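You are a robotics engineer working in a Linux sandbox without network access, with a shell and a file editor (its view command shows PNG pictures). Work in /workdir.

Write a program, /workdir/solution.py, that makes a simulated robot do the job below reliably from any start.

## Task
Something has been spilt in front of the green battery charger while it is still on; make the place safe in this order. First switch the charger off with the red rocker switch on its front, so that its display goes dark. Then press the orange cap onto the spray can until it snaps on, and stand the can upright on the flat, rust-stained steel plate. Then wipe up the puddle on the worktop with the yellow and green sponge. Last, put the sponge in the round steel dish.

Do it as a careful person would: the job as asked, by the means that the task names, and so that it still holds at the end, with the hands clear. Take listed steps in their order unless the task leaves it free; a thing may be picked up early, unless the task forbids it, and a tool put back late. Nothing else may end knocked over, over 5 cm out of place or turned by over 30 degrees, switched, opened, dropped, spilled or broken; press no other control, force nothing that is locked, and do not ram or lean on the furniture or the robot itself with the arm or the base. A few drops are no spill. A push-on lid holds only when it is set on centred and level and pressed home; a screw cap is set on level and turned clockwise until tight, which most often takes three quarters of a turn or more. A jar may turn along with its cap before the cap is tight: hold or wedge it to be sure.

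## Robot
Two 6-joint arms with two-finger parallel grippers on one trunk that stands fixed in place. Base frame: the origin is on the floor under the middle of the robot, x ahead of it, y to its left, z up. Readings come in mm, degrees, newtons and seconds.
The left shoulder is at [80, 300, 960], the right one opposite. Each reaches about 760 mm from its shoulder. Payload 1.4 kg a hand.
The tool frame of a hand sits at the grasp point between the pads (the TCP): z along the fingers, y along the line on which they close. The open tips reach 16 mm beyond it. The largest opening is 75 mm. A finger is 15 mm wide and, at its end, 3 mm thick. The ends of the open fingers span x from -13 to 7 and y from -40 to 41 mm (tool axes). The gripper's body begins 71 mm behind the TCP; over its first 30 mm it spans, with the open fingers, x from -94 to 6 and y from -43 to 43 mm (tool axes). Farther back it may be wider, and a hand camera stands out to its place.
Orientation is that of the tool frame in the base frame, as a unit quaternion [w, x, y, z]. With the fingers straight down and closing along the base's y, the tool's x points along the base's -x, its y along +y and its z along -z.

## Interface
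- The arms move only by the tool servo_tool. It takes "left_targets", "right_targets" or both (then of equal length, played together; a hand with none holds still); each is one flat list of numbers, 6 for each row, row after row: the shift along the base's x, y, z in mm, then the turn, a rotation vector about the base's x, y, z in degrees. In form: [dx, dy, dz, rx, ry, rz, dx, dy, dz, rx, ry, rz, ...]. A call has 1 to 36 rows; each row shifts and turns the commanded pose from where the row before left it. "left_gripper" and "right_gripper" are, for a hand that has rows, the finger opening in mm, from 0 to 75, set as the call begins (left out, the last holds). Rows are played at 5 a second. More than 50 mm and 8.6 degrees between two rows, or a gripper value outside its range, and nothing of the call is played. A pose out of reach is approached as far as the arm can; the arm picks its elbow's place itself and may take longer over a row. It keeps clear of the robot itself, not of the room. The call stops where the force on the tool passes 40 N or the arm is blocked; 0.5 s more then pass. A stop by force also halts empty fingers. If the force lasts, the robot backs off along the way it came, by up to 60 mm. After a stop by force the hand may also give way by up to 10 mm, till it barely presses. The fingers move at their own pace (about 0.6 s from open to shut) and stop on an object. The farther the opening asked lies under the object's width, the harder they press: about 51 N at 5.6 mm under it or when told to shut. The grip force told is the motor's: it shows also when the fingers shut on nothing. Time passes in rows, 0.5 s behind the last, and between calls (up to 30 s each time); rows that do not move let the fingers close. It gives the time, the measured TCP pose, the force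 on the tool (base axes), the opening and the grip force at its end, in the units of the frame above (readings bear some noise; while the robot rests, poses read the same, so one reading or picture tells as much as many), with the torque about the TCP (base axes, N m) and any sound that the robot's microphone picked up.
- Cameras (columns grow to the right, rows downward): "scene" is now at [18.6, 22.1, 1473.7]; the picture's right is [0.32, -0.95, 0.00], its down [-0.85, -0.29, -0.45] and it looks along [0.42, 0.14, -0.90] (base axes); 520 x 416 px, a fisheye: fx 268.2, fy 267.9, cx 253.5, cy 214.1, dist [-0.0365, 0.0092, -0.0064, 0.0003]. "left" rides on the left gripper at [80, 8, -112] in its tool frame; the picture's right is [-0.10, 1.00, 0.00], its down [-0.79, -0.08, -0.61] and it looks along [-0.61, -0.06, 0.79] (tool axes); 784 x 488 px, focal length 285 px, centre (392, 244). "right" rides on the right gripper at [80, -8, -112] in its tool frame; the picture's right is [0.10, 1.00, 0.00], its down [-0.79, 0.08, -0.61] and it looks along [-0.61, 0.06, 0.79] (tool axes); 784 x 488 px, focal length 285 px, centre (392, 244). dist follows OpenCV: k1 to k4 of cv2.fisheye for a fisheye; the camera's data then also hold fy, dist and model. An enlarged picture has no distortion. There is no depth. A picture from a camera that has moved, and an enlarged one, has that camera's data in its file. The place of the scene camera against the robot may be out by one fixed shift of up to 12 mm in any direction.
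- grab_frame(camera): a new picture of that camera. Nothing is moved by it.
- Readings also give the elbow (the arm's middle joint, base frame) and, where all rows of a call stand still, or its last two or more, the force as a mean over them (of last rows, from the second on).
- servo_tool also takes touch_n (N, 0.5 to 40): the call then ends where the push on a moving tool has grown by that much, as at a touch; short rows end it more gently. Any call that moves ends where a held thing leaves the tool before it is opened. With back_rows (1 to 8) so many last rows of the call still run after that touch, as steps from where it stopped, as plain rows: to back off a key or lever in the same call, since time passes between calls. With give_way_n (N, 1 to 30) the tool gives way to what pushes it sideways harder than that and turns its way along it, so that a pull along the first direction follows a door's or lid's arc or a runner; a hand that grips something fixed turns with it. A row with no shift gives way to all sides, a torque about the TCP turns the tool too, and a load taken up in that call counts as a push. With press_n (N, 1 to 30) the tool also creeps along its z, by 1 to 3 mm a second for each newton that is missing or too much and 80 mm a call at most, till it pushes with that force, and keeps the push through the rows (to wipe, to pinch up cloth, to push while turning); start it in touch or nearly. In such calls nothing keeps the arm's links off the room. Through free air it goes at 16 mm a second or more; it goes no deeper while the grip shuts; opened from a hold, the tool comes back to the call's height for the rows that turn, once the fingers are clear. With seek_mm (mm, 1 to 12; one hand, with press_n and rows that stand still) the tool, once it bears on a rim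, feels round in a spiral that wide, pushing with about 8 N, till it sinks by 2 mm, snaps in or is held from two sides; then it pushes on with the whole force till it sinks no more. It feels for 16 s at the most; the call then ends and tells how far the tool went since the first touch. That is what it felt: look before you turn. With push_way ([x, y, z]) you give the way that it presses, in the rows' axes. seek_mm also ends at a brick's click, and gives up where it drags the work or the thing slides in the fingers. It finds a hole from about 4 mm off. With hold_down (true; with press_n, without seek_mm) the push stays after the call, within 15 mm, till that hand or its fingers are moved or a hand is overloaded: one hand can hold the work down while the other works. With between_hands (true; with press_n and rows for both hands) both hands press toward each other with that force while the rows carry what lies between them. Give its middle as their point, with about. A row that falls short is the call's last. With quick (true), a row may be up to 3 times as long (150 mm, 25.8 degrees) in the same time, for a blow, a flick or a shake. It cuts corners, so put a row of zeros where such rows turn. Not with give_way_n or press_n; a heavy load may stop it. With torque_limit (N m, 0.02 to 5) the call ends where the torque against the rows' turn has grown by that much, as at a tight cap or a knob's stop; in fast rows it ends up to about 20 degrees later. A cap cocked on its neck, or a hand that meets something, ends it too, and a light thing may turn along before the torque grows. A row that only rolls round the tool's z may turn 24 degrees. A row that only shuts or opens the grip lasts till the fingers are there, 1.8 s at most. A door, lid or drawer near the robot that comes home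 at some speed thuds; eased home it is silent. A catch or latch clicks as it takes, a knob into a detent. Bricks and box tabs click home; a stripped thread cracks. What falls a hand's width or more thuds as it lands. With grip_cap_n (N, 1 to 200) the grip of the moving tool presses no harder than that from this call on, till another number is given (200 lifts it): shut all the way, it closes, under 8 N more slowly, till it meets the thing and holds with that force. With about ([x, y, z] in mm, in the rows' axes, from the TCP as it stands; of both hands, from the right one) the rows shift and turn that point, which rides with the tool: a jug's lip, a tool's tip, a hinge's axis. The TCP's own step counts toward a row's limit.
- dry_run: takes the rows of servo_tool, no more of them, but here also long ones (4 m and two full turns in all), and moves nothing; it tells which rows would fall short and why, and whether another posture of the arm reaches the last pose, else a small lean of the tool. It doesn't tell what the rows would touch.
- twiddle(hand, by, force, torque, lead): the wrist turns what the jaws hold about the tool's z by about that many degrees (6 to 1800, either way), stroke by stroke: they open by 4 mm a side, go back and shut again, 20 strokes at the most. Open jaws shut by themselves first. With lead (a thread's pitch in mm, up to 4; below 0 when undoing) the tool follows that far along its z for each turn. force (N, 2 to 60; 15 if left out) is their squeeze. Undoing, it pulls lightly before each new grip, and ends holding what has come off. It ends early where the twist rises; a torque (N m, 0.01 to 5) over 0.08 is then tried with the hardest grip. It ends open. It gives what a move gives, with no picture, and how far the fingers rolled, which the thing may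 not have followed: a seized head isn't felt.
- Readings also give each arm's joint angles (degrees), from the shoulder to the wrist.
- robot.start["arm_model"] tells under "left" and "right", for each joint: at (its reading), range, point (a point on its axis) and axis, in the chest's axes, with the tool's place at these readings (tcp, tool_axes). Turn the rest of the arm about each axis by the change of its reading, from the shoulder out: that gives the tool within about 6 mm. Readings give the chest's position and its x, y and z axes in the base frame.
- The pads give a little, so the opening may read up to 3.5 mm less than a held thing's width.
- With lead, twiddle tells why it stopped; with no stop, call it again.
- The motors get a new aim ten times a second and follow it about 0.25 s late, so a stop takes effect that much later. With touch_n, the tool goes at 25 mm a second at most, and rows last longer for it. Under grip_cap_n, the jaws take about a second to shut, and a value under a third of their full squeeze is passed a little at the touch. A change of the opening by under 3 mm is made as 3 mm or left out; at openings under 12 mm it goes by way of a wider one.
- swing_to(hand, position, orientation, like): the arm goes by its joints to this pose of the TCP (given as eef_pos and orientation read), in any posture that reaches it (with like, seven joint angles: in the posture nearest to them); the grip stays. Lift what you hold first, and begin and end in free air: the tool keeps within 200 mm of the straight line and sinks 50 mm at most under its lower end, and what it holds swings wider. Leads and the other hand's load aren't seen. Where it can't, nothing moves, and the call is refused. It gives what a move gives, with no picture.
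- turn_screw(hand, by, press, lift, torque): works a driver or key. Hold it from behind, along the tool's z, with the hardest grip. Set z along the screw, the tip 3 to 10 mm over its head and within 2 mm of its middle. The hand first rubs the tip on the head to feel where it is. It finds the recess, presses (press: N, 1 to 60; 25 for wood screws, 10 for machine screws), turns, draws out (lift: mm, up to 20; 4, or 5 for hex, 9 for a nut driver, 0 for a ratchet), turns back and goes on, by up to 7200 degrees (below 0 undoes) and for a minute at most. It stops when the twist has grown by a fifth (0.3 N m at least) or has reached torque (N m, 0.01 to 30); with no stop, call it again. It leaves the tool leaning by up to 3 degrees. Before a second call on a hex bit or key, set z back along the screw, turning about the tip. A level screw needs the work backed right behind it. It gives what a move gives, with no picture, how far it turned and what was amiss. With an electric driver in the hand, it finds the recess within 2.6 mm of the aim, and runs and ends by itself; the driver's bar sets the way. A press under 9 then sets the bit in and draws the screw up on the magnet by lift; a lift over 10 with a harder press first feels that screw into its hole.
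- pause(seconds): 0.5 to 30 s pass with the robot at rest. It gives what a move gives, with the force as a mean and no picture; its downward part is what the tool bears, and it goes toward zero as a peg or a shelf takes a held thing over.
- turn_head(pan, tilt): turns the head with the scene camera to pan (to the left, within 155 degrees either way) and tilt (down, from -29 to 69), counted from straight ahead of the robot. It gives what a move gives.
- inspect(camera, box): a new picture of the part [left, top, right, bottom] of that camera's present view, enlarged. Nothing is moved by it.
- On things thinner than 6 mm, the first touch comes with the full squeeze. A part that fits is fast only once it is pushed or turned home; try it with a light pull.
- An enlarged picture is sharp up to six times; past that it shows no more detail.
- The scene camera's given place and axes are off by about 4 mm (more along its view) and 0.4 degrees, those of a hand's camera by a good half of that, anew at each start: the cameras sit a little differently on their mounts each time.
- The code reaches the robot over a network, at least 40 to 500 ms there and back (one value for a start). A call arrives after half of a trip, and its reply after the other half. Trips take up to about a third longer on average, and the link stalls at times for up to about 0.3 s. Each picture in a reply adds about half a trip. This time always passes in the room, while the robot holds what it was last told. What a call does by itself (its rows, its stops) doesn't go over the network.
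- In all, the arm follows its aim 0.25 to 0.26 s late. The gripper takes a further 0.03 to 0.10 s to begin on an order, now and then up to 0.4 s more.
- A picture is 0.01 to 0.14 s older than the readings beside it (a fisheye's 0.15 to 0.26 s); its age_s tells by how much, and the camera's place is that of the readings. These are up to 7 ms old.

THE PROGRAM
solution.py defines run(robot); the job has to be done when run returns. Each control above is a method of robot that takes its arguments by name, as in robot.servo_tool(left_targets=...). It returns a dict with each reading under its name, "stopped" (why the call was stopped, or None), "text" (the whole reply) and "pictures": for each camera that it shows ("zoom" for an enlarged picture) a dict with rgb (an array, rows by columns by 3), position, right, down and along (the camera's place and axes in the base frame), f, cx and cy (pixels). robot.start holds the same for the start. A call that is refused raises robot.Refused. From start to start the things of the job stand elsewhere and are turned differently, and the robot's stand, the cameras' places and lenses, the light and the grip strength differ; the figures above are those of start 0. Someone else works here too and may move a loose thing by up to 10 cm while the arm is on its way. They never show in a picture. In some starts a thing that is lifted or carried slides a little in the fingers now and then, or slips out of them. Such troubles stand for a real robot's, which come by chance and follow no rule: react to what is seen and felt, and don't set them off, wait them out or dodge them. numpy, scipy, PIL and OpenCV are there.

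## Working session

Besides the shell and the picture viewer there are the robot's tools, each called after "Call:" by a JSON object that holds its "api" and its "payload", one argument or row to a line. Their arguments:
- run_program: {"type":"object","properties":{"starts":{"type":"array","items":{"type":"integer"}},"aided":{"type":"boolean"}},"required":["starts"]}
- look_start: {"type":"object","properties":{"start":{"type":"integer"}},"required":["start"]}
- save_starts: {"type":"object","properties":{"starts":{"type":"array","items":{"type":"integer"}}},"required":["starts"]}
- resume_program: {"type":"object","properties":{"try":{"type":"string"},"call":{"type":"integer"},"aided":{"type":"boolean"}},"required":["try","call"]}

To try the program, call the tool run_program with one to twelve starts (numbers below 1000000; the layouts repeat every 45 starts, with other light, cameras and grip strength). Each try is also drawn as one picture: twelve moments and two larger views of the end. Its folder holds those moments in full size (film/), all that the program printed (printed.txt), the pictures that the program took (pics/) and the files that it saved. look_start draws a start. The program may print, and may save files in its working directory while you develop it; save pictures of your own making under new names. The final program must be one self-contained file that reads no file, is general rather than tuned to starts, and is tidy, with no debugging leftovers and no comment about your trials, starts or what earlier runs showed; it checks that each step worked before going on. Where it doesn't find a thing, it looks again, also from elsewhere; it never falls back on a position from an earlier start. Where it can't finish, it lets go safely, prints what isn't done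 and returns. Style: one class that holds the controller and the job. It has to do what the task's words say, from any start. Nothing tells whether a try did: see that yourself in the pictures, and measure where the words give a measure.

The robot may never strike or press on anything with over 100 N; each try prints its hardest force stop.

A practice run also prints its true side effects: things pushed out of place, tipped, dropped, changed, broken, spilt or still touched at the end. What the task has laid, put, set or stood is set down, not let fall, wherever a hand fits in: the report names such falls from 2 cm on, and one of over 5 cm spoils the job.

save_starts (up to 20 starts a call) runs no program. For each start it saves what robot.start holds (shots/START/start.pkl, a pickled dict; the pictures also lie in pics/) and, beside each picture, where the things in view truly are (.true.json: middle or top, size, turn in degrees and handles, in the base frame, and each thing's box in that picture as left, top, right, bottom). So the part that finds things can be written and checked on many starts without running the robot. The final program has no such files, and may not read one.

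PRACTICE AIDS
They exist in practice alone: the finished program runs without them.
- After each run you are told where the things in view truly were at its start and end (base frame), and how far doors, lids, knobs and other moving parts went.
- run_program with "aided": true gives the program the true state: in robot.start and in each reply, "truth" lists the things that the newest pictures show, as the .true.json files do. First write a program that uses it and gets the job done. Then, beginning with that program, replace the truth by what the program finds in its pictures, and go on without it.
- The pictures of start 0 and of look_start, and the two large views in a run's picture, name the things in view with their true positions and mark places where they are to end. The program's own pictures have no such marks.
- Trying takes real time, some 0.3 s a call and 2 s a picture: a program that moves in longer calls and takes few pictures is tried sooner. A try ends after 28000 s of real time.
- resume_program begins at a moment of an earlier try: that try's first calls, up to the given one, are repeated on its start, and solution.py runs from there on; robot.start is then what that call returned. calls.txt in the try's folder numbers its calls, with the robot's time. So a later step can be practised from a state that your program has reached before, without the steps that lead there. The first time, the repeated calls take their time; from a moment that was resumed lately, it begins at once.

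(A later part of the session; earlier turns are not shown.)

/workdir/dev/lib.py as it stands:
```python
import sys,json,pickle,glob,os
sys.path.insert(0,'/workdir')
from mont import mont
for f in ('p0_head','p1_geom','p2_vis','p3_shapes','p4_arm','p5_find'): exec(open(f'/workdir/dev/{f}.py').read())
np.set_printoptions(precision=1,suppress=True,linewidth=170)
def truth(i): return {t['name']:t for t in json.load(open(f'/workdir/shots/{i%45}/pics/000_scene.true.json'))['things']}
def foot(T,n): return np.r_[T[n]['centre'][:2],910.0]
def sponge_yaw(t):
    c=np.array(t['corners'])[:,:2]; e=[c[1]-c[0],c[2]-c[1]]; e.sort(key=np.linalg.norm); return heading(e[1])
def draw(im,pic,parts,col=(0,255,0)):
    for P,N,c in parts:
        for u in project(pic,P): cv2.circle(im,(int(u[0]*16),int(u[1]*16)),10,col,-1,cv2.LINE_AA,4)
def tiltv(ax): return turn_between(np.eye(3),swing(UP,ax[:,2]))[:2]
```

```bash
cd /workdir && cat dev/p0_head.py dev/p1_geom.py dev/p2_vis.py dev/p3_shapes.py
```

```text
import contextlib
import re

import cv2
import numpy as np
from scipy.ndimage import uniform_filter1d
from scipy.spatial.transform import Rotation

UP = np.array([0.0, 0.0, 1.0])
SIDE = {"left": 1.0, "right": -1.0}

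# From the wrist to the shoulder: N m per radian, and the degrees by which friction makes a joint trail.
JOINT_STIFFNESS = np.array([10, 10, 10, 80, 80, 80])
JOINT_LAG = np.array([0.25, 0.3, 0.45, 0.45, 0.4, 0.18])
BIAS_LIMIT = np.array([16, 16, 20, 3, 3, 3])

# The things' sizes in mm; heights count from the worktop.
WORKTOP = 910.0
CAP_RADIUS, CAP_HEIGHT, CAP_GRIP, CAP_SEAT = 32.0, 45.5, 29.0, 130.5
CAN_RADIUS, CAN_HEIGHT, BAND_TOP = 32.1, 162.0, 126.0
CAN_GRIP, CAN_LIFT, CAN_WEIGHT = 114.0, 27.0, 1.8
CHARGER_SIZE, ROCKER_PLACE = (150.0, 220.0, 132.0), np.array([-85.0, -60.0, 69.0])
PLATE_SIZE = (150.0, 110.0, 12.0)
SPONGE_SIZE, SPONGE_SEAM, SPONGE_GRIP = (94.0, 64.0, 32.0), 25.0, 21.0
DISH_RADIUS, DISH_HEIGHT, DISH_FLOOR = 74.0, 42.0, 14.0

# Hue, its spread and the least saturation of each colour.
COLOURS = {"orange": (22, 12, 0.5), "red": (-2, 16, 0.4), "teal": (168, 26, 0.18),
           "green": (132, 42, 0.055), "yellow": (51, 16, 0.33), "wood": (29, 16, 0.45),
           "rust": (6, 20, 0.18), "steel": (225, 70, 0.035), "glow": (-10, 22, 0.15)}

# ---------------------------------------------------------------- geometry

def unit(v):
    v = np.asarray(v, float)
    return v / np.maximum(np.linalg.norm(v, axis=-1, keepdims=True), 1e-9)


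def turn(vector):
    """Rotation matrix of a rotation vector in degrees."""
    return Rotation.from_rotvec(vector, degrees=True).as_matrix()


def turn_between(old, new):
    """Rotation vector, in degrees, that takes one set of axes to another."""
    return Rotation.from_matrix(new @ old.T).as_rotvec(degrees=True)


def step_between(old, new):
    """The shift and the turn from one pose to another, as one row."""
    return np.r_[new[0] - old[0], turn_between(old[1], new[1])]


def swing(old, new):
    """The least rotation that takes one direction to another."""
    axis = np.cross(unit(old), unit(new))
    return turn(unit(axis) * np.degrees(np.arctan2(np.linalg.norm(axis), unit(old) @ unit(new))))


def heading(v):
    return float(np.degrees(np.arctan2(v[1], v[0])))


def level(angle):
    """Horizontal unit vector with this heading."""
    return np.array([np.cos(np.radians(angle)), np.sin(np.radians(angle)), 0.0])


def wrap(angle, period=360.0):
    return (angle + period / 2) % period - period / 2


def apart(a, b):
    """Horizontal distance."""
    return float(np.hypot(a[0] - b[0], a[1] - b[1]))


def tool_axes(bearing, lean, roll=0.0):
    """Tool frame whose fingers lean out of straight down towards a bearing."""
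    return turn([0, 0, bearing]) @ turn([0, -lean, 0]) @ np.diag([-1.0, 1, -1]) @ turn([0, 0, roll])


def ring(radius, height, count=48):
    angle = np.arange(count) * 2 * np.pi / count
    return np.c_[radius * np.cos(angle), radius * np.sin(angle), np.full(count, float(height))]


def rounded_rectangle(length, width, corner, height):
    arc = ring(corner, height, 24)
    middle = np.sign(ring(1, 0, 24) @ turn([0, 0, 1]).T) * [length / 2 - corner, width / 2 - corner, 0]
    return arc + middle


def grid(*ranges):
    return np.stack(np.meshgrid(*ranges, indexing="ij"), -1).reshape(-1, len(ranges)).astype(float)


# ---------------------------------------------------------------- pictures

def project(pic, points):
    """Pixels of base frame points, in a plain or a fisheye picture."""
    seen = (np.asarray(points, float) - pic["position"]) @ np.array([pic["right"], pic["down"], pic["along"]]).T
    scale = 1 / np.maximum(seen[..., 2], 1.0)
    if pic.get("model") == "fisheye":
        across = np.maximum(np.hypot(seen[..., 0], seen[..., 1]), 1e-9)
        angle = np.arctan2(across, seen[..., 2])
        scale = angle * np.polyval([*pic["dist"][::-1], 1.0], angle ** 2) / across
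    return seen[..., :2] * scale[..., None] * [pic["f"], pic.get("fy", pic["f"])] + [pic["cx"] - 0.5, pic["cy"] - 0.5]


def rays(pic, pixels):
    flat = (np.asarray(pixels, float) - [pic["cx"] - 0.5, pic["cy"] - 0.5]) / pic["f"]
    return unit(flat @ np.array([pic["right"], pic["down"]]) + pic["along"])


def at_height(pic, pixels, height):
    """Where the rays of these pixels meet a level plane."""
    way = rays(pic, pixels)
    return pic["position"] + way * ((height - pic["position"][2]) / way[..., 2:])


def carried(pic, rotation, shift):
    """The same picture, with its camera's pose told in another frame."""
    return dict(pic, position=rotation @ pic["position"] + shift,
                **{way: rotation @ pic[way] for way in ("right", "down", "along")})


def sample(image, pixels):
    """Image values at fractional pixels; zero outside the picture."""
    flat = np.float32(pixels).reshape(-1, 2)
    padded = np.vstack([flat, np.zeros((-len(flat) % 512, 2), np.float32)]).reshape(-1, 512, 2)
    values = cv2.remap(image, padded, None, cv2.INTER_LINEAR).reshape(-1, *image.shape[2:])
    return values[:len(flat)].reshape(*np.shape(pixels)[:-1], *image.shape[2:])


def in_picture(pic, pixels, margin=0.0):
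    size = np.array(pic["rgb"].shape[1::-1])
    return np.all((pixels >= margin) & (pixels <= size - 1 - margin), -1)


def develop(pic):
    """Adds a white-balanced image and soft masks of the job's colours to a picture."""
    image = cv2.GaussianBlur(np.float32(pic["rgb"]) / 255, (0, 0), 0.9)
    top, bottom = image.max(2), image.min(2)
    pale = (top - bottom < 0.2 * top) & (top > 0.35) & (top < 0.97)
    if pale.mean() > 0.03:
        white = np.median(image[pale], 0)
        image = image * np.float32(white.mean() / white)
    hue, saturation, value = cv2.split(cv2.cvtColor(image, cv2.COLOR_RGB2HSV))
    masks = {}
    for name, (middle, spread, least) in COLOURS.items():
        masks[name] = np.float32(np.clip((spread - np.abs(wrap(hue - middle))) / (0.3 * spread), 0, 1)
                                 * np.clip((saturation - least) / min(least, 0.12), 0, 1) * np.clip((value - 0.06) / 0.06, 0, 1))
    masks["sponge"] = np.minimum(masks["green"] + masks["yellow"], 1)
    masks["rust"] *= np.clip((0.62 - saturation) / 0.08, 0, 1)
    masks["plate"] = np.minimum(masks["steel"] * (saturation < 0.3) + masks["rust"], 1) * np.clip((value - 0.15) / 0.1, 0, 1)
    masks["glow"] *= np.clip((value - 0.45) / 0.1, 0, 1)
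    masks["red"] = np.maximum(masks["red"], masks["glow"])
    return dict(pic, image=image, value=value, saturation=saturation, **masks)


def blobs(mask, least):
    """Pixel lists of the patches of a soft mask, the largest first."""
    count, labels, stats, _ = cv2.connectedComponentsWithStats(np.uint8(mask > 0.5))
    order = sorted(range(1, count), key=lambda k: -stats[k, cv2.CC_STAT_AREA])
    return [np.argwhere(labels == k)[:, ::-1] for k in order if stats[k, cv2.CC_STAT_AREA] >= least]


def edge_points(pic, line, colour, middle, spacing=1.5):
    """Evenly spaced points on a 3D polyline, with picture normals that point away from a middle."""
    along = np.r_[0, np.cumsum(np.linalg.norm(np.diff(project(pic, line), axis=0), axis=1))]
    step = spacing * pic["f"] / np.linalg.norm(line[0] - pic["position"])
    marks = np.arange(step / 2, max(along[-1], step), step)
    points, ahead = (np.stack([np.interp(marks + d, along, line[:, k]) for k in range(3)], 1) for d in (0, 0.01))
    pixels = project(pic, points)
    normals = unit(project(pic, ahead) - pixels) @ [[0, 1], [-1, 0]]
    normals *= np.sign(np.sum(normals * (pixels - project(pic, middle))))
    return points, normals, colour


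def hull_edge(pic, points, colour):
    corners = cv2.convexHull(np.float32(project(pic, points)), returnPoints=False)[:, 0]
    return edge_points(pic, points[np.r_[corners, corners[0]]], colour, points.mean(0))


def cap_outline(pic, place, axes):
    return [hull_edge(pic, place + CAP_SHAPE @ axes.T, "orange")]


def rocker_outline(pic, place, axes):
    return [hull_edge(pic, place + ROCKER_SHAPE @ axes.T, "red")]


def charger_outline(pic, place, axes):
    return [hull_edge(pic, place + CHARGER_SHAPE @ axes.T, "teal")]


def charger_side_outline(pic, place, axes):
    return [hull_edge(pic, place + CHARGER_SHAPE[CHARGER_SHAPE[:, 1] > 100] @ axes.T, "teal")]


def plate_outline(pic, place, axes):
    return [hull_edge(pic, place + PLATE_SHAPE @ axes.T, "plate")]


def sponge_outline(pic, place, axes):
    return [hull_edge(pic, place + SPONGE_SHAPE @ axes.T, "sponge"),
            hull_edge(pic, place + SPONGE_SHAPE[SPONGE_SHAPE[:, 2] >= SPONGE_SEAM] @ axes.T, "green")]


def can_outline(pic, place, axes):
    """The upper edge of the label's orange band and the can's flanks."""
    eye = (pic["position"] - place) @ axes
    facing, half = heading(eye), np.degrees(np.arccos(CAN_RADIUS / max(np.hypot(eye[0], eye[1]), 40)))

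    def edge(angles, heights, colour, inner):
        line = np.array([CAN_RADIUS * level(facing + a) + h * UP for a, h in np.broadcast(angles, heights)])
        return edge_points(pic, place + line @ axes.T, colour, place + axes @ (CAN_RADIUS * level(facing) + inner * UP))

    parts = [edge(np.linspace(-0.8, 0.8, 25) * half, BAND_TOP, "orange", 60)]
    for side in (-half, half):
        parts.append(edge(side, [BAND_TOP - 2, BAND_TOP - 11], "orange", BAND_TOP - 6))
        parts.append(edge(side, [BAND_TOP - 13, 6], None, 60))
    return parts


def capped_can_outline(pic, place, axes):
    """The can with its cap's flanks and, as far as they show from that distance, the cap's lower edge and top."""
    (points, normals, colour), *parts = can_outline(pic, place, axes)
    distance = apart(pic["position"], place)
    if distance < 330:
        parts += [(points, normals, colour), (points + (CAP_SEAT - BAND_TOP) * axes[:, 2], -normals, colour)]
    points, normals, colour = cap_outline(pic, place + CAP_SEAT * axes[:, 2], axes)[0]
    height = (points - place) @ axes[:, 2] - CAP_SEAT
    shown = (height > 2) & ((height < 22) | (distance > 218))
    return parts + [(points[shown], normals[shown], colour)]


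def best_shift(pic, parts, shifts, gap):
    """The shift that best puts each edge on a contrast, with its colour, if it has one, inside it only."""
    score, window = np.zeros(len(shifts)), (int(gap) | 1,) * 2
    for points, normals, colour in parts:
        layer = cv2.blur(pic[colour or "value"], window)
        pixels, step = project(pic, points[::2] + shifts[:, None]), gap * normals[::2]
        if colour:
            gain = sample(layer, pixels - step) - sample(layer, pixels + step)
        else:
            gain = 0.12 * np.minimum(np.abs(sample(layer, pixels - step / 2) - sample(layer, pixels + step / 2)) / 0.15, 1)
        score += np.sum(gain * in_picture(pic, pixels, gap), 1)
    return shifts[np.argmax(score)]


def find_edges(pic, points, normals, colour, reach):
    """How far along each normal the picture's edge lies, in pixels, and how sure that is."""
    offsets = np.arange(-np.ceil(reach) - 4, np.ceil(reach) + 5)
    pixels = project(pic, points)[:, None] + offsets[:, None] * normals[:, None]
    strip = sample(pic["image"], pixels)
    change = strip[:, 2:] - strip[:, :-2]
    if colour in ("orange", "red"):
        change = 1.5 * change - 1.25 * change.mean(2, keepdims=True)
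    contrast = np.linalg.norm(change, axis=2) / (0.25 + strip[:, 1:-1].max(2))
    before, peak, after = contrast[:, 2:-4], contrast[:, 3:-3], contrast[:, 4:-2]
    score = np.minimum(peak / 0.08, 1 + peak) * ((peak >= before) & (peak > after) & (peak > 0.025))
    if colour:
        mask = sample(pic[colour], pixels)
        score = score * np.clip(mask[:, :-8] - mask[:, 8:], 0, 1)
    score = score * np.exp(-0.5 * (offsets[4:-4] / reach) ** 2) * in_picture(pic, pixels[:, 4:-4], 4)
    best = np.arange(len(points)), np.argmax(score, 1)
    fine = 0.5 * (before[best] - after[best]) / np.minimum(before[best] - 2 * peak[best] + after[best], -1e-6)
    return offsets[4:-4][best[1]] + np.clip(fine, -1, 1), np.minimum(score[best], 1) * (1 if colour else 0.2)


def fit(pic, outline, place, axes, shifts, slack):
    """Fits a thing's outline to a picture, beginning with the best of some shifts.

    slack tells how free each of its three shifts (mm) and turns (degrees) is. An edge without
    a colour counts by its direction only, as print that runs along it may be taken for it.
    Gives the place, the axes and the share of the coloured edges that the picture bears out.
    """
    pixel = pic["f"] / np.linalg.norm(place - pic["position"])
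    place = place + best_shift(pic, outline(pic, place, axes), shifts, 2.5 * pixel)
    moved, share = np.zeros(6), 0.0
    for millimetres in (5, 5, 4, 3, 2, 1.5, 1, 1):
        reach = max(millimetres * pixel, 2.5)
        parts = outline(pic, place, axes)
        points, normals = (np.vstack([part[k] for part in parts]) for k in (0, 1))
        misses, sure = (np.hstack(column) for column in zip(*(find_edges(pic, *part, reach) for part in parts)))
        pixels = project(pic, points)
        nudges = [*np.eye(3), *(np.radians(np.cross(axis, points - place)) for axis in np.eye(3))]
        slopes = np.stack([np.sum((project(pic, points + 0.1 * n) - pixels) * normals, 1) / 0.1 for n in nudges], 1)
        plain = np.repeat(np.diag([part[2] is None for part in parts]), [len(part[0]) for part in parts], 0)
        slopes, prior = np.c_[slopes, pixel * plain], np.diag(1 / np.square([*slack, *[2] * len(parts)]))
        step = np.zeros(len(prior))
        for _ in range(4):
            weights = sure / (1 + ((misses - slopes @ step) / (0.35 * reach)) ** 2) ** 2 / (0.6 * pixel) ** 2
            step = np.linalg.solve(slopes.T @ (weights[:, None] * slopes) + prior,
                                   slopes.T @ (weights * misses) - prior[:, :6] @ moved)
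        place, axes, moved = place + step[:3], turn(step[3:6]) @ axes, moved + step[:6]
        share = np.mean(((np.abs(misses - slopes @ step) < max(pixel, 1.5)) & (sure > 0.15))[~plain.any(1)])
    return place, axes, float(share)


CAP_SHAPE = np.vstack([ring(CAP_RADIUS, 0, 72)] + [
    ring(CAP_RADIUS - 4.6 + 4.6 * np.cos(a), CAP_HEIGHT - 4.6 + 4.6 * np.sin(a), 72) for a in np.radians([0, 30, 60, 90])])
ROCKER_SHAPE = np.vstack([rounded_rectangle(34, 22, 2, depth)[:, ::-1] for depth in (0, 7)])
CHARGER_SHAPE = np.vstack([rounded_rectangle(CHARGER_SIZE[0] - 2 * inset, CHARGER_SIZE[1] - 2 * inset, 7 - inset, height)
                           for inset, height in ((2, 6), (0, 10), (0, CHARGER_SIZE[2] - 5), (4, CHARGER_SIZE[2]))])
PLATE_SHAPE = np.vstack([rounded_rectangle(*PLATE_SIZE[:2], 1, height) for height in (0, PLATE_SIZE[2])])
SPONGE_SHAPE = np.vstack([rounded_rectangle(SPONGE_SIZE[0] - 2 * inset, SPONGE_SIZE[1] - 2 * inset, 8.3 - inset, height)
                          for inset, height in ((1.8, 0), (0, 1.8), (0, SPONGE_SEAM), (0, 30.4), (1.8, 32.2))])
CAN_SHAPE = np.vstack([ring(CAN_RADIUS, height, 72) for height in np.linspace(0, CAP_SEAT + CAP_HEIGHT, 5)])
DIGITS = ROCKER_PLACE + grid([9], np.arange(60, 132, 2), np.arange(-12, 13, 2))
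```

```bash
cd /workdir && cat dev/p4_arm.py dev/p5_find.py dev/dbg.py; cat dev/build.sh dev/sum.py dev/ed.py
```

```text
# ---------------------------------------------------------------- reach and clearance

def arm_foot(hand):
    return np.array([60.0, 300.0 * SIDE[hand], 960.0])


def arm_posture(hand, places, axes):
    """Wrist, wrist pitch joint and elbow for tool poses, and the room left to the joints' limits."""
    foot = arm_foot(hand)
    wrist = places + axes @ [-44.0, 0.0, -166.4]
    out = unit((wrist - foot) * [1, 1, 0])
    across, fingers = np.cross(UP, out), axes[..., 2]
    sideways = np.sum(fingers * across, -1, keepdims=True)
    link = unit(fingers - sideways * across)
    pitch_joint, shoulder = wrist - 74 * link, foot + 20 * out
    ahead, above = np.sum((pitch_joint - shoulder) * out, -1), pitch_joint[..., 2] - foot[2]
    span = np.hypot(ahead, above)
    upper = np.arctan2(ahead, above) - np.arccos(np.clip((264 ** 2 + span ** 2 - 252.2 ** 2) / (528 * span), -1, 1))
    elbow = shoulder + 264 * (out * np.sin(upper)[..., None] + UP * np.cos(upper)[..., None])
    forearm = pitch_joint - elbow
    bend = wrap(np.degrees(np.arctan2(np.sum(link * out, -1), link[..., 2])
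                           - np.arctan2(np.sum(forearm * out, -1), forearm[..., 2])) - 13.76)
    roll = np.degrees(np.arccos(np.clip(np.sum(np.cross(across, link) * axes[..., 0], -1), -1, 1)))
    room = np.min([516 - span, span - 150, 2 * (88 - np.abs(bend)), 2 * (118 - roll),
                   2 * (80 - np.degrees(np.arcsin(np.abs(sideways[..., 0]).clip(0, 1))))], 0)
    return wrist, pitch_joint, elbow, np.minimum(room, np.linalg.norm((places - foot)[..., :2], axis=-1) - 245)


def arm_joints(hand, place, axes):
    """A point on each joint's axis and the axes, from the wrist to the shoulder."""
    wrist, pitch_joint, elbow, _ = arm_posture(hand, place, axes)
    out = unit((wrist - arm_foot(hand)) * [1, 1, 0])
    across = np.cross(UP, out)
    return (np.array([wrist, wrist, pitch_joint, elbow, arm_foot(hand) + 20 * out, arm_foot(hand)]),
            np.array([axes[:, 2], np.cross(across, unit(wrist - pitch_joint)), across, across, across, UP]))


def joint_turns(hand, old, new):
    """About how many degrees each joint turns between two near poses."""
    pivots, lines = arm_joints(hand, *old)
    rates = np.c_[np.radians(np.cross(lines, old[0] - pivots)), lines]
    return np.linalg.lstsq(rates.T, step_between(old, new), rcond=1e-3)[0]


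def aim_for(hand, place, axes, force, senses):
    """The pose to command so that the soft joints, turning in these senses, hold a pose while it exerts a force."""
    pivots, lines = arm_joints(hand, place, axes)
    torques = np.sum(np.cross(place - pivots, force) * lines, 1) / 1000
    for pivot, line, lead in zip(pivots, lines, np.degrees(torques / JOINT_STIFFNESS) + senses * JOINT_LAG):
        place, axes = pivot + turn(lead * line) @ (place - pivot), turn(lead * line) @ axes
    return place, axes


def hand_spheres(hand, opening):
    """Rows of x, y, z and radius, in tool axes, that cover the fingers, the body and the camera."""
    spheres = []
    for z, back, thick in ((13, -3, 3), (0, -13, 4), (-15, -21, 8), (-30, -33, 13), (-45, -52, 18), (-60, -88, 22)):
        for x in np.linspace(back + thick / 2, 6 - thick / 2, 2 + int(-back / 25)):
            spheres += [(x, side * (opening + thick) / 2, z, thick / 2) for side in (-1, 1)]
    spheres += [(x, y, z, 10) for x in (-84, -57, -31, -4) for y in (-34, -11, 11, 34) for z in (-80, -95)]
    spheres += [(-44, 0, -125, 36), (-44, 0, -166, 46), (83, 8 * SIDE[hand], -116, 16)]
    spheres += [(x, 5 * SIDE[hand], -122, 7) for x in (0, 15, 30, 45, 60)]
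    return np.array(spheres, float)


def solid(middle, height, radius=0.0, size=(0.0, 0.0), yaw=0.0):
    """An upright obstacle on the worktop: a rectangle widened all round by a radius."""
    return np.array([middle[0], middle[1], 0.0]), turn([0, 0, yaw]), np.array(size) / 2, radius, WORKTOP + height


def distance_to(obstacle, points):
    middle, axes, half, radius, top = obstacle
    outside = np.abs(((points - middle) @ axes)[..., :2]) - half
    flat = np.linalg.norm(np.maximum(outside, 0), axis=-1) + np.minimum(outside.max(-1), 0) - radius
    above = points[..., 2] - top
    return np.hypot(np.maximum(flat, 0), np.maximum(above, 0)) + np.minimum(np.maximum(flat, above), 0)


def in_sight(eye, points, obstacles, margin):
    """Which points no obstacle hides from an eye."""
    free, ways = np.ones(points.shape[:-1], bool), unit(eye - points)
    for obstacle in obstacles:
        near = free & (distance_to(obstacle, points) < 300)
        for length in range(0, 280, 10):
            free[near] = distance_to(obstacle, points[near] + length * ways[near]) > margin
            near &= free
    return free


def clearance(hand, places, axes, spheres, obstacles):
    """For each tool pose, the least gap of the hand and the forearm to the obstacles."""
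    wrist, pitch_joint, elbow, _ = arm_posture(hand, places, axes)
    links = [pitch_joint + share * (elbow - pitch_joint) for share in (0, 0.2, 0.4, 0.6)] + [(wrist + pitch_joint) / 2]
    points = np.concatenate([places[:, None] + spheres[:, :3] @ axes.swapaxes(1, 2), np.stack(links, 1)], 1)
    radii = np.r_[spheres[:, 3], np.full(len(links), 42.0)]
    return np.min([np.min(distance_to(obstacle, points) - radii, 1) for obstacle in obstacles], 0)


def between(start, goal, count):
    """Poses on the straight way from one pose to another, the first left out."""
    share = np.arange(1, count + 1)[:, None] / count
    return start[0] + share * (goal[0] - start[0]), turn(share * turn_between(start[1], goal[1])) @ start[1]


def solids_of(name, place, yaw):
    """The obstacles that stand for a thing."""
    shapes = {"charger": [(CHARGER_SIZE[2] + 3, 0, CHARGER_SIZE[:2]), (174, 8, (0, 120))],
              "can": [(140, 33), (CAN_HEIGHT, 18)], "cap": [(CAP_HEIGHT, 33)],
              "capped can": [(CAP_SEAT + CAP_HEIGHT, 33)],
              "plate": [(PLATE_SIZE[2], 0, PLATE_SIZE[:2])], "sponge": [(SPONGE_SIZE[2], 8, np.array(SPONGE_SIZE[:2]) - 16)],
              "dish": [(DISH_HEIGHT, DISH_RADIUS + 1)]}
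    return [solid(place, *shape, yaw=yaw) for shape in shapes.get(name, [])]


def parking(hand):
    return np.array([240.0, 520 * SIDE[hand], 1110.0]), tool_axes(50 * SIDE[hand], 55)

# ---------------------------------------------------------------- finding things from above

def pixels_for(pic, area):
    """How many pixels an area in square mm covers at the worktop's distance."""
    return area * (pic["f"] / 850) ** 2


def in_work_area(points):
    return (points[..., 0] > 330) & (points[..., 0] < 900) & (np.abs(points[..., 1]) < 620)


def standing(pic, colour, area, height):
    """For each patch of a colour in the work area, its points put at a height over the worktop."""
    patches = [at_height(pic, blob, WORKTOP + height) - height * UP for blob in blobs(pic[colour], pixels_for(pic, area))]
    return [patch for patch in patches if in_work_area(patch.mean(0))][:6]


def fit_standing(pic, outline, place, yaw=0.0, span=20, turns=0.01):
    steps = np.arange(-span, span + 1, 2.5)
    found, axes, share = fit(pic, outline, place, turn([0, 0, yaw]), grid(steps, steps, [0]), (20, 20, 3, 0.01, 0.01, turns))
    return at_height(pic, project(pic, found), place[2]), axes, share * (abs(found[2] - place[2]) < 35)


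def coverage(pic, colour, points):
    return float(np.mean(sample(pic[colour], project(pic, points))))


def best_of(fits, least):
    """The best borne out of some fits that lie in the work area, if it is good enough."""
    return max((found for found in fits if found[2] >= least and in_work_area(found[0])),
               key=lambda found: found[2], default=None)


def spot_cap(pic, outline=cap_outline, height=0.0):
    fits = [fit_standing(pic, outline, patch.mean(0)) for patch in standing(pic, "orange", 1200, height + CAP_HEIGHT / 2)]
    return best_of([found for found in fits if coverage(pic, "orange", found[0] + height * UP + 0.9 * CAP_SHAPE) > 0.8], 0.6)


def spot_capped_can(pic):
    return spot_cap(pic, capped_can_outline, CAP_SEAT)


def spot_can(pic):
    fits = []
    for patch in standing(pic, "orange", 120, BAND_TOP - 8):
        back = unit((patch.mean(0) - pic["position"]) * [1, 1, 0])
        found = fit_standing(pic, can_outline, patch.mean(0) + 20 * back, span=30)
        front = found[0] - CAN_RADIUS * back
        dome, belly = (np.linspace(*ends, 12)[:, None] * UP + front for ends in ((134, 150), (30, 85)))
        if coverage(pic, "orange", dome) < 0.3 and coverage(pic, "orange", belly) < 0.5:
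            fits.append(found)
    return best_of(fits, 0.5)


def spot_charger(pic):
    fits = [fit_standing(pic, charger_outline, np.median(patch, 0), span=40, turns=15)
            for patch in standing(pic, "teal", 5000, CHARGER_SIZE[2])]
    return best_of(fits, 0.25)


def spot_sponge(pic):
    fits = []
    for patch in standing(pic, "green", 1500, SPONGE_SIZE[2]):
        middle, size, angle = cv2.minAreaRect(np.float32(patch[:, :2]))
        fits.append(fit_standing(pic, sponge_outline, np.array([*middle, WORKTOP]), angle + 90 * (size[1] > size[0]), turns=15))
    return best_of(fits, 0.55)


def from_above(pic, layer, height, cell):
    """A layer of the picture as a map of a level plane, and the map's points."""
    ahead, aside = np.arange(330, 900, cell), np.arange(-640, 640, cell)
    points = grid(ahead, aside, [WORKTOP + height]).reshape(len(ahead), len(aside), 3)
    pixels = project(pic, points)
    return sample(pic[layer], pixels), points, in_picture(pic, pixels, 3)


def spot_plate(pic):
    """The plate is the rectangle of its size that is best filled with steel and rust, with none round it."""
    metal, points, _ = from_above(pic, "plate", PLATE_SIZE[2], 3.0)
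    rust = cv2.morphologyEx(from_above(pic, "rust", PLATE_SIZE[2], 3.0)[0], cv2.MORPH_OPEN, np.ones((3, 3)))
    stained = np.minimum(cv2.blur(rust, (33, 33)) / 0.04, 1)
    cells, guesses = 3 * grid(np.arange(-37, 38), np.arange(-37, 38), [0]), []
    for yaw in range(-90, 90, 6):
        beyond = np.max(np.abs(cells @ turn([0, 0, yaw]))[:, :2] - np.array(PLATE_SIZE[:2]) / 2, 1).reshape(75, 75)
        border, margin = (beyond < 0) & (beyond > -25), (beyond > 3) & (beyond < 18)
        votes = stained * cv2.filter2D(metal, -1, np.float32(border / border.sum() - margin / margin.sum()))
        best = np.unravel_index(np.argmax(votes), votes.shape)
        guesses.append((float(votes[best]), yaw, points[best] - PLATE_SIZE[2] * UP))
    vote, yaw, place = max(guesses, key=lambda guess: guess[0])
    place, axes, share = fit_standing(pic, plate_outline, place, yaw, span=5, turns=5)
    return best_of([(place, axes, (vote + share) / 2)], 0.35)


def circle_votes(pic, radius, height):
    """For each point of the worktop, the share of a circle over it along which there is an edge."""
    value, points, seen = from_above(pic, "value", height, 1.5)
    seen = np.uint8(seen & (from_above(pic, "sponge", height, 1.5)[0] < 0.5))
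    slope = [cv2.Sobel(np.log(value + 0.05), cv2.CV_32F, *way) / 8 for way in ((0, 1), (1, 0))]
    strength = np.hypot(*slope) + 1e-6
    weight = np.minimum(strength / 0.04, 1) * cv2.erode(seen, np.ones((5, 5))) / strength ** 2
    x, y = np.mgrid[-55:56, -55:56] * 1.5
    rim = np.exp(-0.5 * ((np.hypot(x, y) - radius) / 1.5) ** 2) / np.maximum(x * x + y * y, 1)
    rim /= np.sum(rim * (x * x + y * y))
    pairs = (slope[0] ** 2 - slope[1] ** 2, x * x - y * y), (2 * slope[0] * slope[1], 2 * x * y)
    return sum(cv2.filter2D(np.float32(weight * a), -1, np.float32(rim * b), borderType=cv2.BORDER_CONSTANT)
               for a, b in pairs), points - height * UP


def spot_dish(pic):
    """The dish is the one place with edges all round the circles of its rim and its floor, and grey metal inside."""
    rim, points = circle_votes(pic, DISH_RADIUS, DISH_HEIGHT)
    votes = 0.55 * rim + 0.45 * circle_votes(pic, DISH_RADIUS - 8.5, DISH_FLOOR - 4)[0]
    best = np.unravel_index(np.argmax(rim * (votes > 0.9 * votes.max())), votes.shape)
    inside = points[best] + ring(30, DISH_HEIGHT)
    if coverage(pic, "saturation", inside) > 0.3 and coverage(pic, "sponge", inside) < 0.2:
        return None
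    return best_of([(points[best], np.eye(3), float(votes[best]))], 0.43)


def spot_edge(pic):
    """How far ahead the worktop begins: where the wooden front gives way to the pale top."""
    wood, points, seen = from_above(pic, "wood", 0, 2.0)
    wood = cv2.blur(wood, (1, 9))
    drop = (wood[:-10] - wood[10:]) * seen[:-10] * seen[10:] * (points[:-10, :, 0] < 600)
    drop = drop.sum(1) / max(seen.sum(1).max(), 1)
    return float(points[np.argmax(drop) + 5, 0, 0]) if drop.max() > 0.3 else None


def wet_points(pic, obstacles):
    """Points of the worktop that are bluer and darker than the dry top round them."""
    image, points, free = from_above(pic, "image", 0, 1.5)
    free[free] = in_sight(pic["position"], points[free], obstacles, 8)
    red, green, blue = np.log(cv2.blur(image, (3, 3)) + 0.02).transpose(2, 0, 1)
    free &= np.abs(green - np.median(green[free])) < 0.6
    tint = (green + blue) / 2 - red
    wet = np.float32(free & (tint - np.median(tint[free]) > 0.07) & (green - red - np.median((green - red)[free]) > 0.04))
    return [points[blob[:, 1], blob[:, 0]] for blob in blobs(cv2.morphologyEx(wet, cv2.MORPH_OPEN, np.ones((2, 2))), 8)]



import pickle, time, traceback, sys
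np.set_printoptions(precision=1, suppress=True, linewidth=200)
_fit = fit
LOG = []
FITS = []
def fit(pic, outline, place, axes, shifts, slack):
    out = _fit(pic, outline, place, axes, shifts, slack)
    FITS.append((outline, place, axes, out))
    return out
def say(*a):
    LOG.append(' '.join(' '.join(str(x) for x in a).split()).replace('[ ', '[').replace(' ]', ']'))
def bare(pic):
    return {k: v for k, v in pic.items() if k in ('rgb','position','right','down','along','f','cx','cy')}
def caller():
    names = [f.name for f in traceback.extract_stack() if f.name not in ('servo','follow','move','settle','caller','attempt','run','place_held','measure','check_held','<module>')]
    return '/'.join(names[-2:])
class Dbg(Job):
    count = 0
    def __init__(self, robot):
        super().__init__(robot)
        class Spy:
            def __getattr__(s, k): return getattr(robot, k)
            def servo_tool(s, **k):
                r = robot.servo_tool(**k)
                if r['stopped']: say('  STOP', r['stopped'][:70])
                if 'out of reach' in r['text']: say('  SHORT', [l for l in r['text'].split('\n') if 'out of reach' in l])
                return r
        self.robot = Spy()
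    def servo(self, hand, rows, **o):
        w = step_between(self.aim[hand], rows[-1]); n = len(self.heard)
        try: super().servo(hand, rows, **o)
        finally:
            p, a = self.pose(hand)
            say(f"t{self.now['time']:.0f} {caller()} n{len(rows)} {w[:3]} > {p} op{self.opening(hand):.0f} g{self.now[hand+'_grip_force']:.0f}", self.heard[n:], *[l for l in self.now['text'].split('\n') if not l.startswith(('left', 'right', 'chest', 'time', 'head', 'heard', 'stop'))])
    def measure(self, pic, name, place, axes, *a, **k):
        try:
            return super().measure(pic, name, place, axes, *a, **k)
        finally:
            ol, p0, a0, (p, ax, sh) = FITS[-1]
            im = pic['rgb'][..., ::-1].copy()
            for P, N, c in ol(pic, p, ax):
                for u in project(pic, P): cv2.circle(im, (int(u[0]*16), int(u[1]*16)), 14, (0, 255, 0), -1, cv2.LINE_AA, 4)
            Dbg.count += 1; tag = f'fit{Dbg.count:02d}_{name.replace(" ", "")}'
            cv2.imwrite(tag + '.jpg', im[::-1, ::-1])
            pickle.dump((bare(pic), name, place, axes, a, k), open(tag + '.pkl', 'wb'))
            h = 126 * ('can' in name)
            say(f'  {tag} {caller()} d {p+h*ax[:,2]-place-h*axes[:,2]} rot {turn_between(axes,ax)} share {sh:.2f}')
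    def register(self, hand, *a, **k):
        super().register(hand, *a, **k)
        LOG[-1] += ' '.join(f' shift {self.shift[hand]} skew {turn_between(np.eye(3), self.skew[hand])}'.split(' ')).replace('  ', ' ')
    def settle(self, hand, place, axes, way, within=1.8, step=15.0):
        n = len(LOG)
        try: super().settle(hand, place, axes, way, within, step)
        finally:
            k = len(LOG) - n; LOG[-1] += ' '.join(f' SETTLE x{k} w{within} miss {step_between(self.pose(hand), (place, axes))} bias {self.bias[hand][:3]}'.split(' ')).replace('  ', ' ')
    def look(self, camera, middle, radius):
        self.last = super().look(camera, middle, radius)
        if camera == 'scene':
            Dbg.count += 1; tag = f'sc{Dbg.count:02d}'
            pickle.dump(bare(self.last), open(tag + '.pkl', 'wb')); self.tag = tag
        return self.last
    def survey(self, *a, **k):
        try: return super().survey(*a, **k)
        finally: say('SURVEY', self.tag, self.edge, *[f'{n} {p[:2]} {heading(ax[:,0]):.0f};' for n, (p, ax) in self.things.items()])
    def check_held(self, hand, pic=None):
        if self.load[hand] == 'sponge':
            place, axes = self.held_pose(hand); Dbg.count += 1
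            pickle.dump((bare(self.look(hand, place, 130)), place, axes, self.things, caller()), open(f'held{Dbg.count}.pkl', 'wb'))
        return super().check_held(hand, pic)
    def recheck(self, name):
        old = self.things[name][0]; super().recheck(name); s = SPOTTERS[name](self.last)
        say('RECHECK', self.tag, name, s and ((s[0] - old)[:2], round(s[2], 2)))
    def display_lit(self, hand):
        g = super().display_lit(hand); say('GLOW', g); return g
    def find_wet(self):
        w = super().find_wet(); say('WET', self.tag, None if w is None else (len(w), w.min(0)[:2], w.max(0)[:2]))
        if self.puddle is None: pickle.dump(w, open('puddle.pkl', 'wb'))
        return w
    def attempt(self, action):
        def wrapped():
            try: action()
            except Exception as e:
                say('TROUBLE', action.__name__, repr(e)); raise
        say('STEP', action.__name__)
        return super().attempt(wrapped)
def flush():
    open('log.txt', 'w').write('\n'.join(LOG) + '\n')
def run(robot):
    try: Dbg(robot).run()
    finally: flush()
#!/bin/bash
cd /workdir/dev; cat p0_head.py p1_geom.py p2_vis.py p3_shapes.py p4_arm.py p5_find.py p6_job.py "$@" > ../solution.py; python3 -m pyflakes ../solution.py 2>/dev/null; python3 -c "exec(open('../solution.py').read())"
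import sys,glob,re,numpy as np
for d in sorted(glob.glob(f'runs/{sys.argv[1]}_start*'),key=lambda d:int(d.split('start')[1])):
    try: L=open(d+'/log.txt').read().split('\n')
    except OSError: print(d,'no log'); continue
    S=[(int(m[1]),float(m[2]),np.linalg.norm([float(x) for x in m[3].split()[:3]])) for l in L for m in [re.search(r'SETTLE x(\d+) w([\d.]+) miss \[([^\]]*)\]',l)] if m]
    low=[f"{l.split()[0]}:{m[1]}" for l in L for m in [re.search(r'share ([\d.]+)',l)] if m and float(m[1])<0.62 and 'charger' not in l]
    ev=[]
    for l in L:
        if l.startswith('TROUBLE'): ev.append(l[8:].replace('RuntimeError','')[:110])
        if 'press_rocker/press' in l: ev.append('press')
        if l.endswith('click'): ev.append('click')
        if 'snap_cap/press' in l: ev.append('snap' if l.rstrip().endswith('snap') else 'NOSNAP')
        if l.startswith('WET'): ev.append('wet '+l.split()[2].strip('(,'))
        if 'thud' in l: ev.append('['+l[:30]+' thud]')
        if l.startswith(('STOP','SHORT')): ev.append(l[:5]+l[l.find('row'):][:80])
    print(d.split('start')[1],f'settles {len(S)} x{np.mean([s[0] for s in S]):.1f} unmet',[f'{s[2]:.1f}/{s[1]}' for s in S if s[2]>s[1]],low,'; '.join(ev))
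def sub(p, pairs):
    p='/workdir/dev/'+p; s=open(p).read()
    for a,b in pairs:
        assert s.count(a)==1,(s.count(a),a)
        s=s.replace(a,b)
    open(p,'w').write(s)
def between(p, start, end, new):
    p='/workdir/dev/'+p; s=open(p).read(); a=s.index(start); b=s.index(end,a+1) if end else len(s)
    open(p,'w').write(s[:a]+new+s[b:])
```

```bash
cd /workdir && ls runs/034_start110 | head -120 | tr '\n' ' '; grep -n "STEP\|SURVEY\|TROUBLE\|WET" runs/034_start110/log.txt | cut -c1-260; sed -n '/STEP wipe/,$p' runs/034_start110/log.txt | cut -c1-200 | head -40; cat dev/sim.py | head -80
```

```text
calls.txt film film.png fit05_rocker.jpg fit05_rocker.pkl fit06_rocker.jpg fit06_rocker.pkl fit07_charger.jpg fit07_charger.pkl fit11_cap.jpg fit11_cap.pkl fit12_cap.jpg fit12_cap.pkl fit13_cap.jpg fit13_cap.pkl fit14_cap.jpg fit14_cap.pkl fit15_cap.jpg fit15_cap.pkl fit16_can.jpg fit16_can.pkl fit17_cap.jpg fit17_cap.pkl fit18_can.jpg fit18_can.pkl fit19_cap.jpg fit19_cap.pkl fit20_can.jpg fit20_can.pkl fit30_cappedcan.jpg fit30_cappedcan.pkl fit31_cappedcan.jpg fit31_cappedcan.pkl fit33_cappedcan.jpg fit33_cappedcan.pkl fit34_cappedcan.jpg fit34_cappedcan.pkl fit35_cappedcan.jpg fit35_cappedcan.pkl fit36_cappedcan.jpg fit36_cappedcan.pkl fit37_cappedcan.jpg fit37_cappedcan.pkl fit38_cappedcan.jpg fit38_cappedcan.pkl fit39_cappedcan.jpg fit39_cappedcan.pkl fit41_cappedcan.jpg fit41_cappedcan.pkl fit55_sponge.jpg fit55_sponge.pkl fit56_sponge.jpg fit56_sponge.pkl fit57_sponge.jpg fit57_sponge.pkl held58.pkl held59.pkl held60.pkl held65.pkl log.txt pics printed.txt puddle.pkl sc01.pkl sc02.pkl sc03.pkl sc04.pkl sc08.pkl sc09.pkl sc10.pkl sc21.pkl sc22.pkl sc23.pkl sc24.pkl sc25.pkl sc26.pkl sc27.pkl sc28.pkl sc29.pkl sc32.pkl sc40.pkl sc42.pkl sc43.pkl sc44.pkl sc45.pkl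 sc46.pkl sc47.pkl sc48.pkl sc49.pkl sc50.pkl sc51.pkl sc52.pkl sc53.pkl sc54.pkl sc61.pkl sc62.pkl sc63.pkl sc64.pkl sc66.pkl sc67.pkl sc68.pkl solution.py 1:STEP unfold
4:STEP switch_off
5:SURVEY sc03 458.0 cap [547.8 149.7] -0; charger [744.5 248.2] 0; can [553.1 240.1] -0; sponge [515.4 -265.2] 22; dish [657. -269.5] 0;
23:STEP cap_can
24:SURVEY sc10 458.0 cap [547.8 149.7] -0; charger [747. 249.6] -2; can [553.1 240.1] -0; sponge [515.4 -265.2] 22; dish [657. -269.5] 0;
61:SURVEY sc23 458.0 charger [746.9 249.6] -1; capped can [548.2 238.3] 0; sponge [515.4 -265.2] 22; dish [657. -269.5] 0;
62:STEP stand_can
63:SURVEY sc29 458.0 charger [746.9 249.6] -1; capped can [548.2 238.4] 0; sponge [515.4 -265.2] 22; dish [657. -269.5] 0; plate [570.2 377.9] 0;
97:SURVEY sc50 458.0 charger [743. 248.3] -0; capped can [582.8 382.3] -0; sponge [518.8 -266.7] 22; dish [660. -271.] 0; plate [570.8 373.5] -0;
98:STEP wipe
99:SURVEY sc53 458.0 charger [746.8 249.5] -1; capped can [582.8 382.2] -0; sponge [515.5 -265.3] 22; dish [657. -269.5] 0;
100:WET sc54 (1308, array([550.5, -103.]), array([606. , -35.5]))
123:WET sc61 None
124:STEP stow_sponge
127:SURVEY sc64 458.0 dish [669. -188.5] 0; charger [746.9 249.6] -1; capped can [582.7 382.1] -0;
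135:SURVEY sc68 458.0 sponge [690.5 -194.3] 4; dish [658.5 -190.] 0; charger [746.7 249.5] -1; capped can [582.8 382.2] -0;
STEP wipe
SURVEY sc53 458.0 charger [746.8 249.5] -1; capped can [582.8 382.2] -0; sponge [515.5 -265.3] 22; dish [657. -269.5] 0;
WET sc54 (1308, array([550.5, -103.]), array([606. , -35.5]))
t197 grasp_sponge/grip n5 [0. 0. 0.] > [237.2 -521.5 1108.9] op75 g0
t201 grasp_sponge/travel n14 [251.2 248.7 -109.5] > [486.9 -278. 999.9] op75 g0 SETTLE x1 w9 miss [ 2.9 2.6 1.7 0.2 -0.2 0.1] bias [0. 0. 0.]
fit55_sponge grasp_sponge/sight d [4.9 -7.8 18.2] rot [-0.7 -5.4 3.1] share 0.98 shift [ 2.  7.1 -15.5] skew [0.6 5.4 0. ]
t203 take_sponge/grasp_sponge n5 [19.7 3.3 -32.5] > [511.4 -266. 957.] op75 g0
t205 take_sponge/grasp_sponge n5 [3.6 0.7 2.7] > [515.2 -265.2 960.7] op75 g0 SETTLE x2 w4 miss [ 0.3 -0.1 -0.7 -0.1 0.4 0.1] bias [3.7 0.7 2.7]
fit56_sponge grasp_sponge/sight d [-0.9 -2.7 1.1] rot [-0.2 0.1 -0.3] share 0.78 shift [ 2.8  9.6 -16.5] skew [0.8 5.3 0. ]
t207 take_sponge/grasp_sponge n4 [-0.5 -4.3 1.] > [515.1 -264.3 961.2] op75 g0 SETTLE x1 w1.8 miss [ 0.4 -1. -1.1 -0.2 0.1 -0.1] bias [3.7 0.7 2.7]
fit57_sponge grasp_sponge/sight d [0.5 -1.8 0.3] rot [-0.1 -0. -0.2] share 0.76 shift [ 2.4 11.3 -16.8] skew [0.9 5.3 0. ]
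t209 take_sponge/grasp_sponge n5 [0.2 -3.6 -27.8] > [515. -264.7 930.5] op75 g0
t212 take_up/grip n5 [0. 0. 0.] > [517.9 -264.8 933.] op34 g10
t213 take_sponge/grasp_sponge n3 [3.8 0.4 30.8] > [516.6 -264.8 948.7] op34 g9
t215 scrub/travel n3 [-29.6 22.7 12.2] > [492.7 -244.7 968.7] op34 g9 SETTLE x1 w9 miss [-0.3 0.4 3.2 -0.3 -0.2 0.3] bias [3.7 0.7 2.7]
t217 scrub/travel n5 [35.9 67.6 14.5] > [524.8 -177.5 986.3] op34 g9 SETTLE x1 w9 miss [-0.4 0.4 -0.5 -0.2 -0.1 0.4] bias [3.7 0.7 2.7]
t219 scrub/travel n6 [73.3 34.9 -25.5] > [599.6 -141.7 974.2] op34 g10
t220 scrub/travel n2 [-8.1 -2.5 -20.7] > [599.8 -141.1 969.7] op34 g10
t221 scrub/travel n2 [-5.9 -2.3 -11.2] > [599.5 -141.7 967.5] op34 g11
t222 scrub/travel n2 [-3.6 -1.6 0.] > [598.5 -140. 964.7] op34 g11 SETTLE x4 w9 miss [-3.1 -3.1 -6.7 -0.3 2. -0.2] bias [ -7.7 -3.5 -20. ]
t246 wipe/scrub n105 [32.5 11.6 19.1] > [609.3 -124.6 938.1] op34 g9
t249 scrub/travel n6 [-21.6 7.2 62.2] > [590.8 -128.2 996.1] op34 g10
t251 scrub/travel n3 [13.1 5.2 31.4] > [601.8 -124.3 1022.5] op34 g9 SETTLE x2 w9 miss [ 1.3 0.7 4.  0.2 -0.5 0.3] bias [3.4 0.6 7.4]
t252 scrub/travel n4 [5.8 -42.8 4.] > [611. -164.4 1034.3] op34 g9 SETTLE x1 w9 miss [ 0. -0.9 2.8 0.2 -0.6 0.2] bias [3.4 0.6 7.4]
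t254 scrub/travel n5 [7.4 -43.6 -44.1] > [616.6 -207.6 989.1] op34 g10 SETTLE x1 w9 miss [ 2.1 -1.6 3.9 0.1 -0.6 -0.2] bias [3.4 0.6 7.4]
WET sc61 None
STEP stow_sponge
t257 stow_sponge/travel n4 [10.6 -10.6 34.] > [627.2 -219.1 1033.1] op34 g9 SETTLE x1 w9 miss [ 1. -0.4 -2.4 -0.1 0.1 0.5] bias [3.4 0.6 7.4]
t260 stow_sponge/travel n11 [-30.5 -182.1 -4.5] > [598.8 -401.1 1021.5] op34 g9 SETTLE x1 w9 miss [ 0.4 0.6 1.5 -0.4 -0.3 0.4] bias [3.4 0.6 7.4]
SURVEY sc64 458.0 dish [669. -188.5] 0; charger [746.9 249.6] -1; capped can [582.7 382.1] -0;
t267 stow_sponge/travel n13 [73.3 215.4 -5.3] > [669.1 -188.3 1025.1] op34 g10 SETTLE x1 w9 miss [ 2.4 -0.3 -3.8 -0.2 0.2 0.6] bias [3.4 0.6 7.4]
t269 stow_sponge/travel n3 [-0.4 0.3 -28.4] > [670.6 -187.4 985.2] op34 g9 SETTLE x1 w9 miss [ 0.9 -1.2 5.8 -0. -0.9 0.4] bias [3.4 0.6 7.4]
t271 stow_sponge/set_down n5 [0. -0.8 -35.3] > [671. -188.2 955.8] op34 g9 SETTLE x1 w3.5 miss [ 0.5 -0.5 1.2 0. -0.3 0. ] bias [3.4 0.6 7.4]
t277 set_down/press n26 [-0.5 0.5 -15.4] > [673.1 -187.5 952.] op34 g9
t279 release/grip n5 [0. 0. 0.] > [672.9 -188.1 951.2] op74 g0
t280 set_down/release n4 [1.7 0.1 53.4] > [672.4 -188.6 987.5] op74 g0
t286 park/travel n20 [-433.2 -331.7 119.] > [241. -518.8 1114.6] op74 g0 SETTLE x1 w9 miss [-1. -1.2 -4.6 -1.1 0.5 0. ] bias [3.4 0.6 7.4]
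SURVEY sc68 458.0 sponge [690.5 -194.3] 4; dish [658.5 -190.] 0; charger [746.7 249.5] -1; capped can [582.8 382.2] -0;
"""Offline kinematic rehearsal: true layout + frame errors, no vision."""
exec(open('dev/lib.py').read()); exec(open('dev/p6_job.py').read())
import traceback,time
def caller():
    names=[f.name for f in traceback.extract_stack() if f.name not in ('follow','move','settle','caller','attempt','run','place_held','<module>','note')]
    return '/'.join(names[-2:])
class Stub:
    class Refused(Exception): pass
    def __init__(s,start): s.start=start
class Sim(Job):
    def __init__(s,i,seed=0,move=None):
        T=truth(i); r=s.r=np.random.default_rng(seed*100+i); sw=np.array(T['charger switch']['centre'])
        now={}
        for h in SIDE:
            p,a=parking(h); now[h+'_opening']=75; now[h+'_grip_force']=0
        s.rd={h:parking(h) for h in SIDE}
        super().__init__(Stub(now))
        e=np.r_[r.uniform(-14,14,2),0]*(seed>0); s.err=e
        s.true={'charger':(sw+[81,60,-69]+e,np.eye(3)),'can':(foot(T,'brake cleaner can')+e,np.eye(3)),'cap':(foot(T,'lid')+e,np.eye(3)),'plate':(foot(T,'steel plate')+e,turn([0,0,T['steel plate']['yaw']])),
          'sponge':(foot(T,'sponge')+e,turn([0,0,sponge_yaw(T['sponge'])])),'dish':(foot(T,'steel parts dish')+e,np.eye(3))}
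        s.edge=sw[0]-219+e[0]; s.wetpts=sw+[-88,-258,-69]+e+grid(np.arange(-35,36,5),np.arange(-50,51,5),[0]); s.wiped=0
        s.rooms={}; s.gaps={}; s.trouble=[]; s.seed=seed
        if move:
            s.things=dict(s.true); s.puddle=s.wetpts
            rad={'cap':33,'can':33,'sponge':50,'dish':75,'plate':80}[move]
            for _ in range(200):
                p=s.true[move][0]+r.uniform(40,100)*level(r.uniform(0,360))
                if p[0]>s.edge+rad and min(distance_to(o,p) for o in s.obstacles('worktop',move))>rad+10 and np.linalg.norm(s.wetpts-p,axis=1).min()>rad:
                    s.true[move]=p,s.true[move][1]; break
            s.puddle=None
    def reading(s,h): return s.rd[h]
    def unfold(s): pass
    def servo(s,h,rows,**o): pass
    def follow(s,h,path):
        P=np.array([p for p,a,f in path]); A=np.array([a for p,a,f in path]); c=caller()
        aims=[aim_for(h,p-s.shift[h],a,f,np.zeros(6)) for p,a,f in path]
        room=arm_posture(h,np.array([p for p,a in aims]),np.array([a for p,a in aims]))[3].min()
        s.rooms[c]=min(s.rooms.get(c,99),room)
        if 'travel' in c:
            g=clearance(h,P,A,s.spheres(h),s.obstacles('worktop')).min(); 
            s.gaps[c]=min(s.gaps.get(c,99),g)
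        s.rd[h]=P[-1]-s.shift[h],A[-1]; s.force[h]=np.array(path[-1][2],float)
    def press(s,*a):
        super().press(*a); s.heard='click snap'
    def grip(s,h,o):
        s.now[h+'_opening']=max(o,62) if o<75 and caller().endswith('take_up/grip') else o; s.now[h+'_grip_force']=10*(o<75)
    def survey(s,*n):
        s.things=dict(s.true); s.head_view={'position':np.array([0,0,1e9])}
    def take_up(s,h,name,o): super().take_up(h,name,o); del s.true[name]
    def release(s,h):
        name=s.load[h]; p,a=s.held_pose(h)
        if name=='cap': s.true['capped can']=s.true.pop('can')
        else: s.true[name]=np.r_[p[:2],910],a
        super().release(h)
    def sight(s,h,name,span):
        if span>20 and s.seed: s.shift[h]=s.err+s.r.uniform(-1,1,3)*[8,8,15]
    def check_held(s,h,pic=None): pass
    def recheck(s,n): pass
    def mount(s,h): return dict(position=np.array([80.,8,-112]),right=np.array([-.1,1,0]),down=np.array([-.79,-.08,-.61]),along=np.array([-.61,-.06,.79]),f=285,cx=392,cy=244)
    def align_cap(s,h,span): s.sight(h,'can',span)
    def find_rocker(s):
        p,a=s.things['charger']; s.things['rocker']=p+a@ROCKER_PLACE,a; return s.things['rocker']
    def look(s,*a): return {'position':s.pose('left')[0]}
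    def display_lit(s,h):
        s.measure=lambda *a,**k: 1/0
        try: super().display_lit(h)
        except ZeroDivisionError: return 0
    def find_wet(s):
        s.wiped+=1; return s.wetpts if s.wiped<2 else None
    def attempt(s,action):
        try: action(); return True
        except RuntimeError as e: s.trouble.append(f'{action.__name__}: {e}'); return False
def one(a):
    import io
    j=Sim(*a); t=time.process_time()
    with contextlib.redirect_stdout(io.StringIO()): j.run()
    return a,sorted(set(j.trouble)),{k:round(v) for k,v in j.rooms.items() if v<4},{k:round(v) for k,v in j.gaps.items() if v<15},round(time.process_time()-t)
if __name__=='__main__':
    seeds=eval(sys.argv[1]); mv=sys.argv[2] if len(sys.argv)>2 and sys.argv[2]!='-' else None
```

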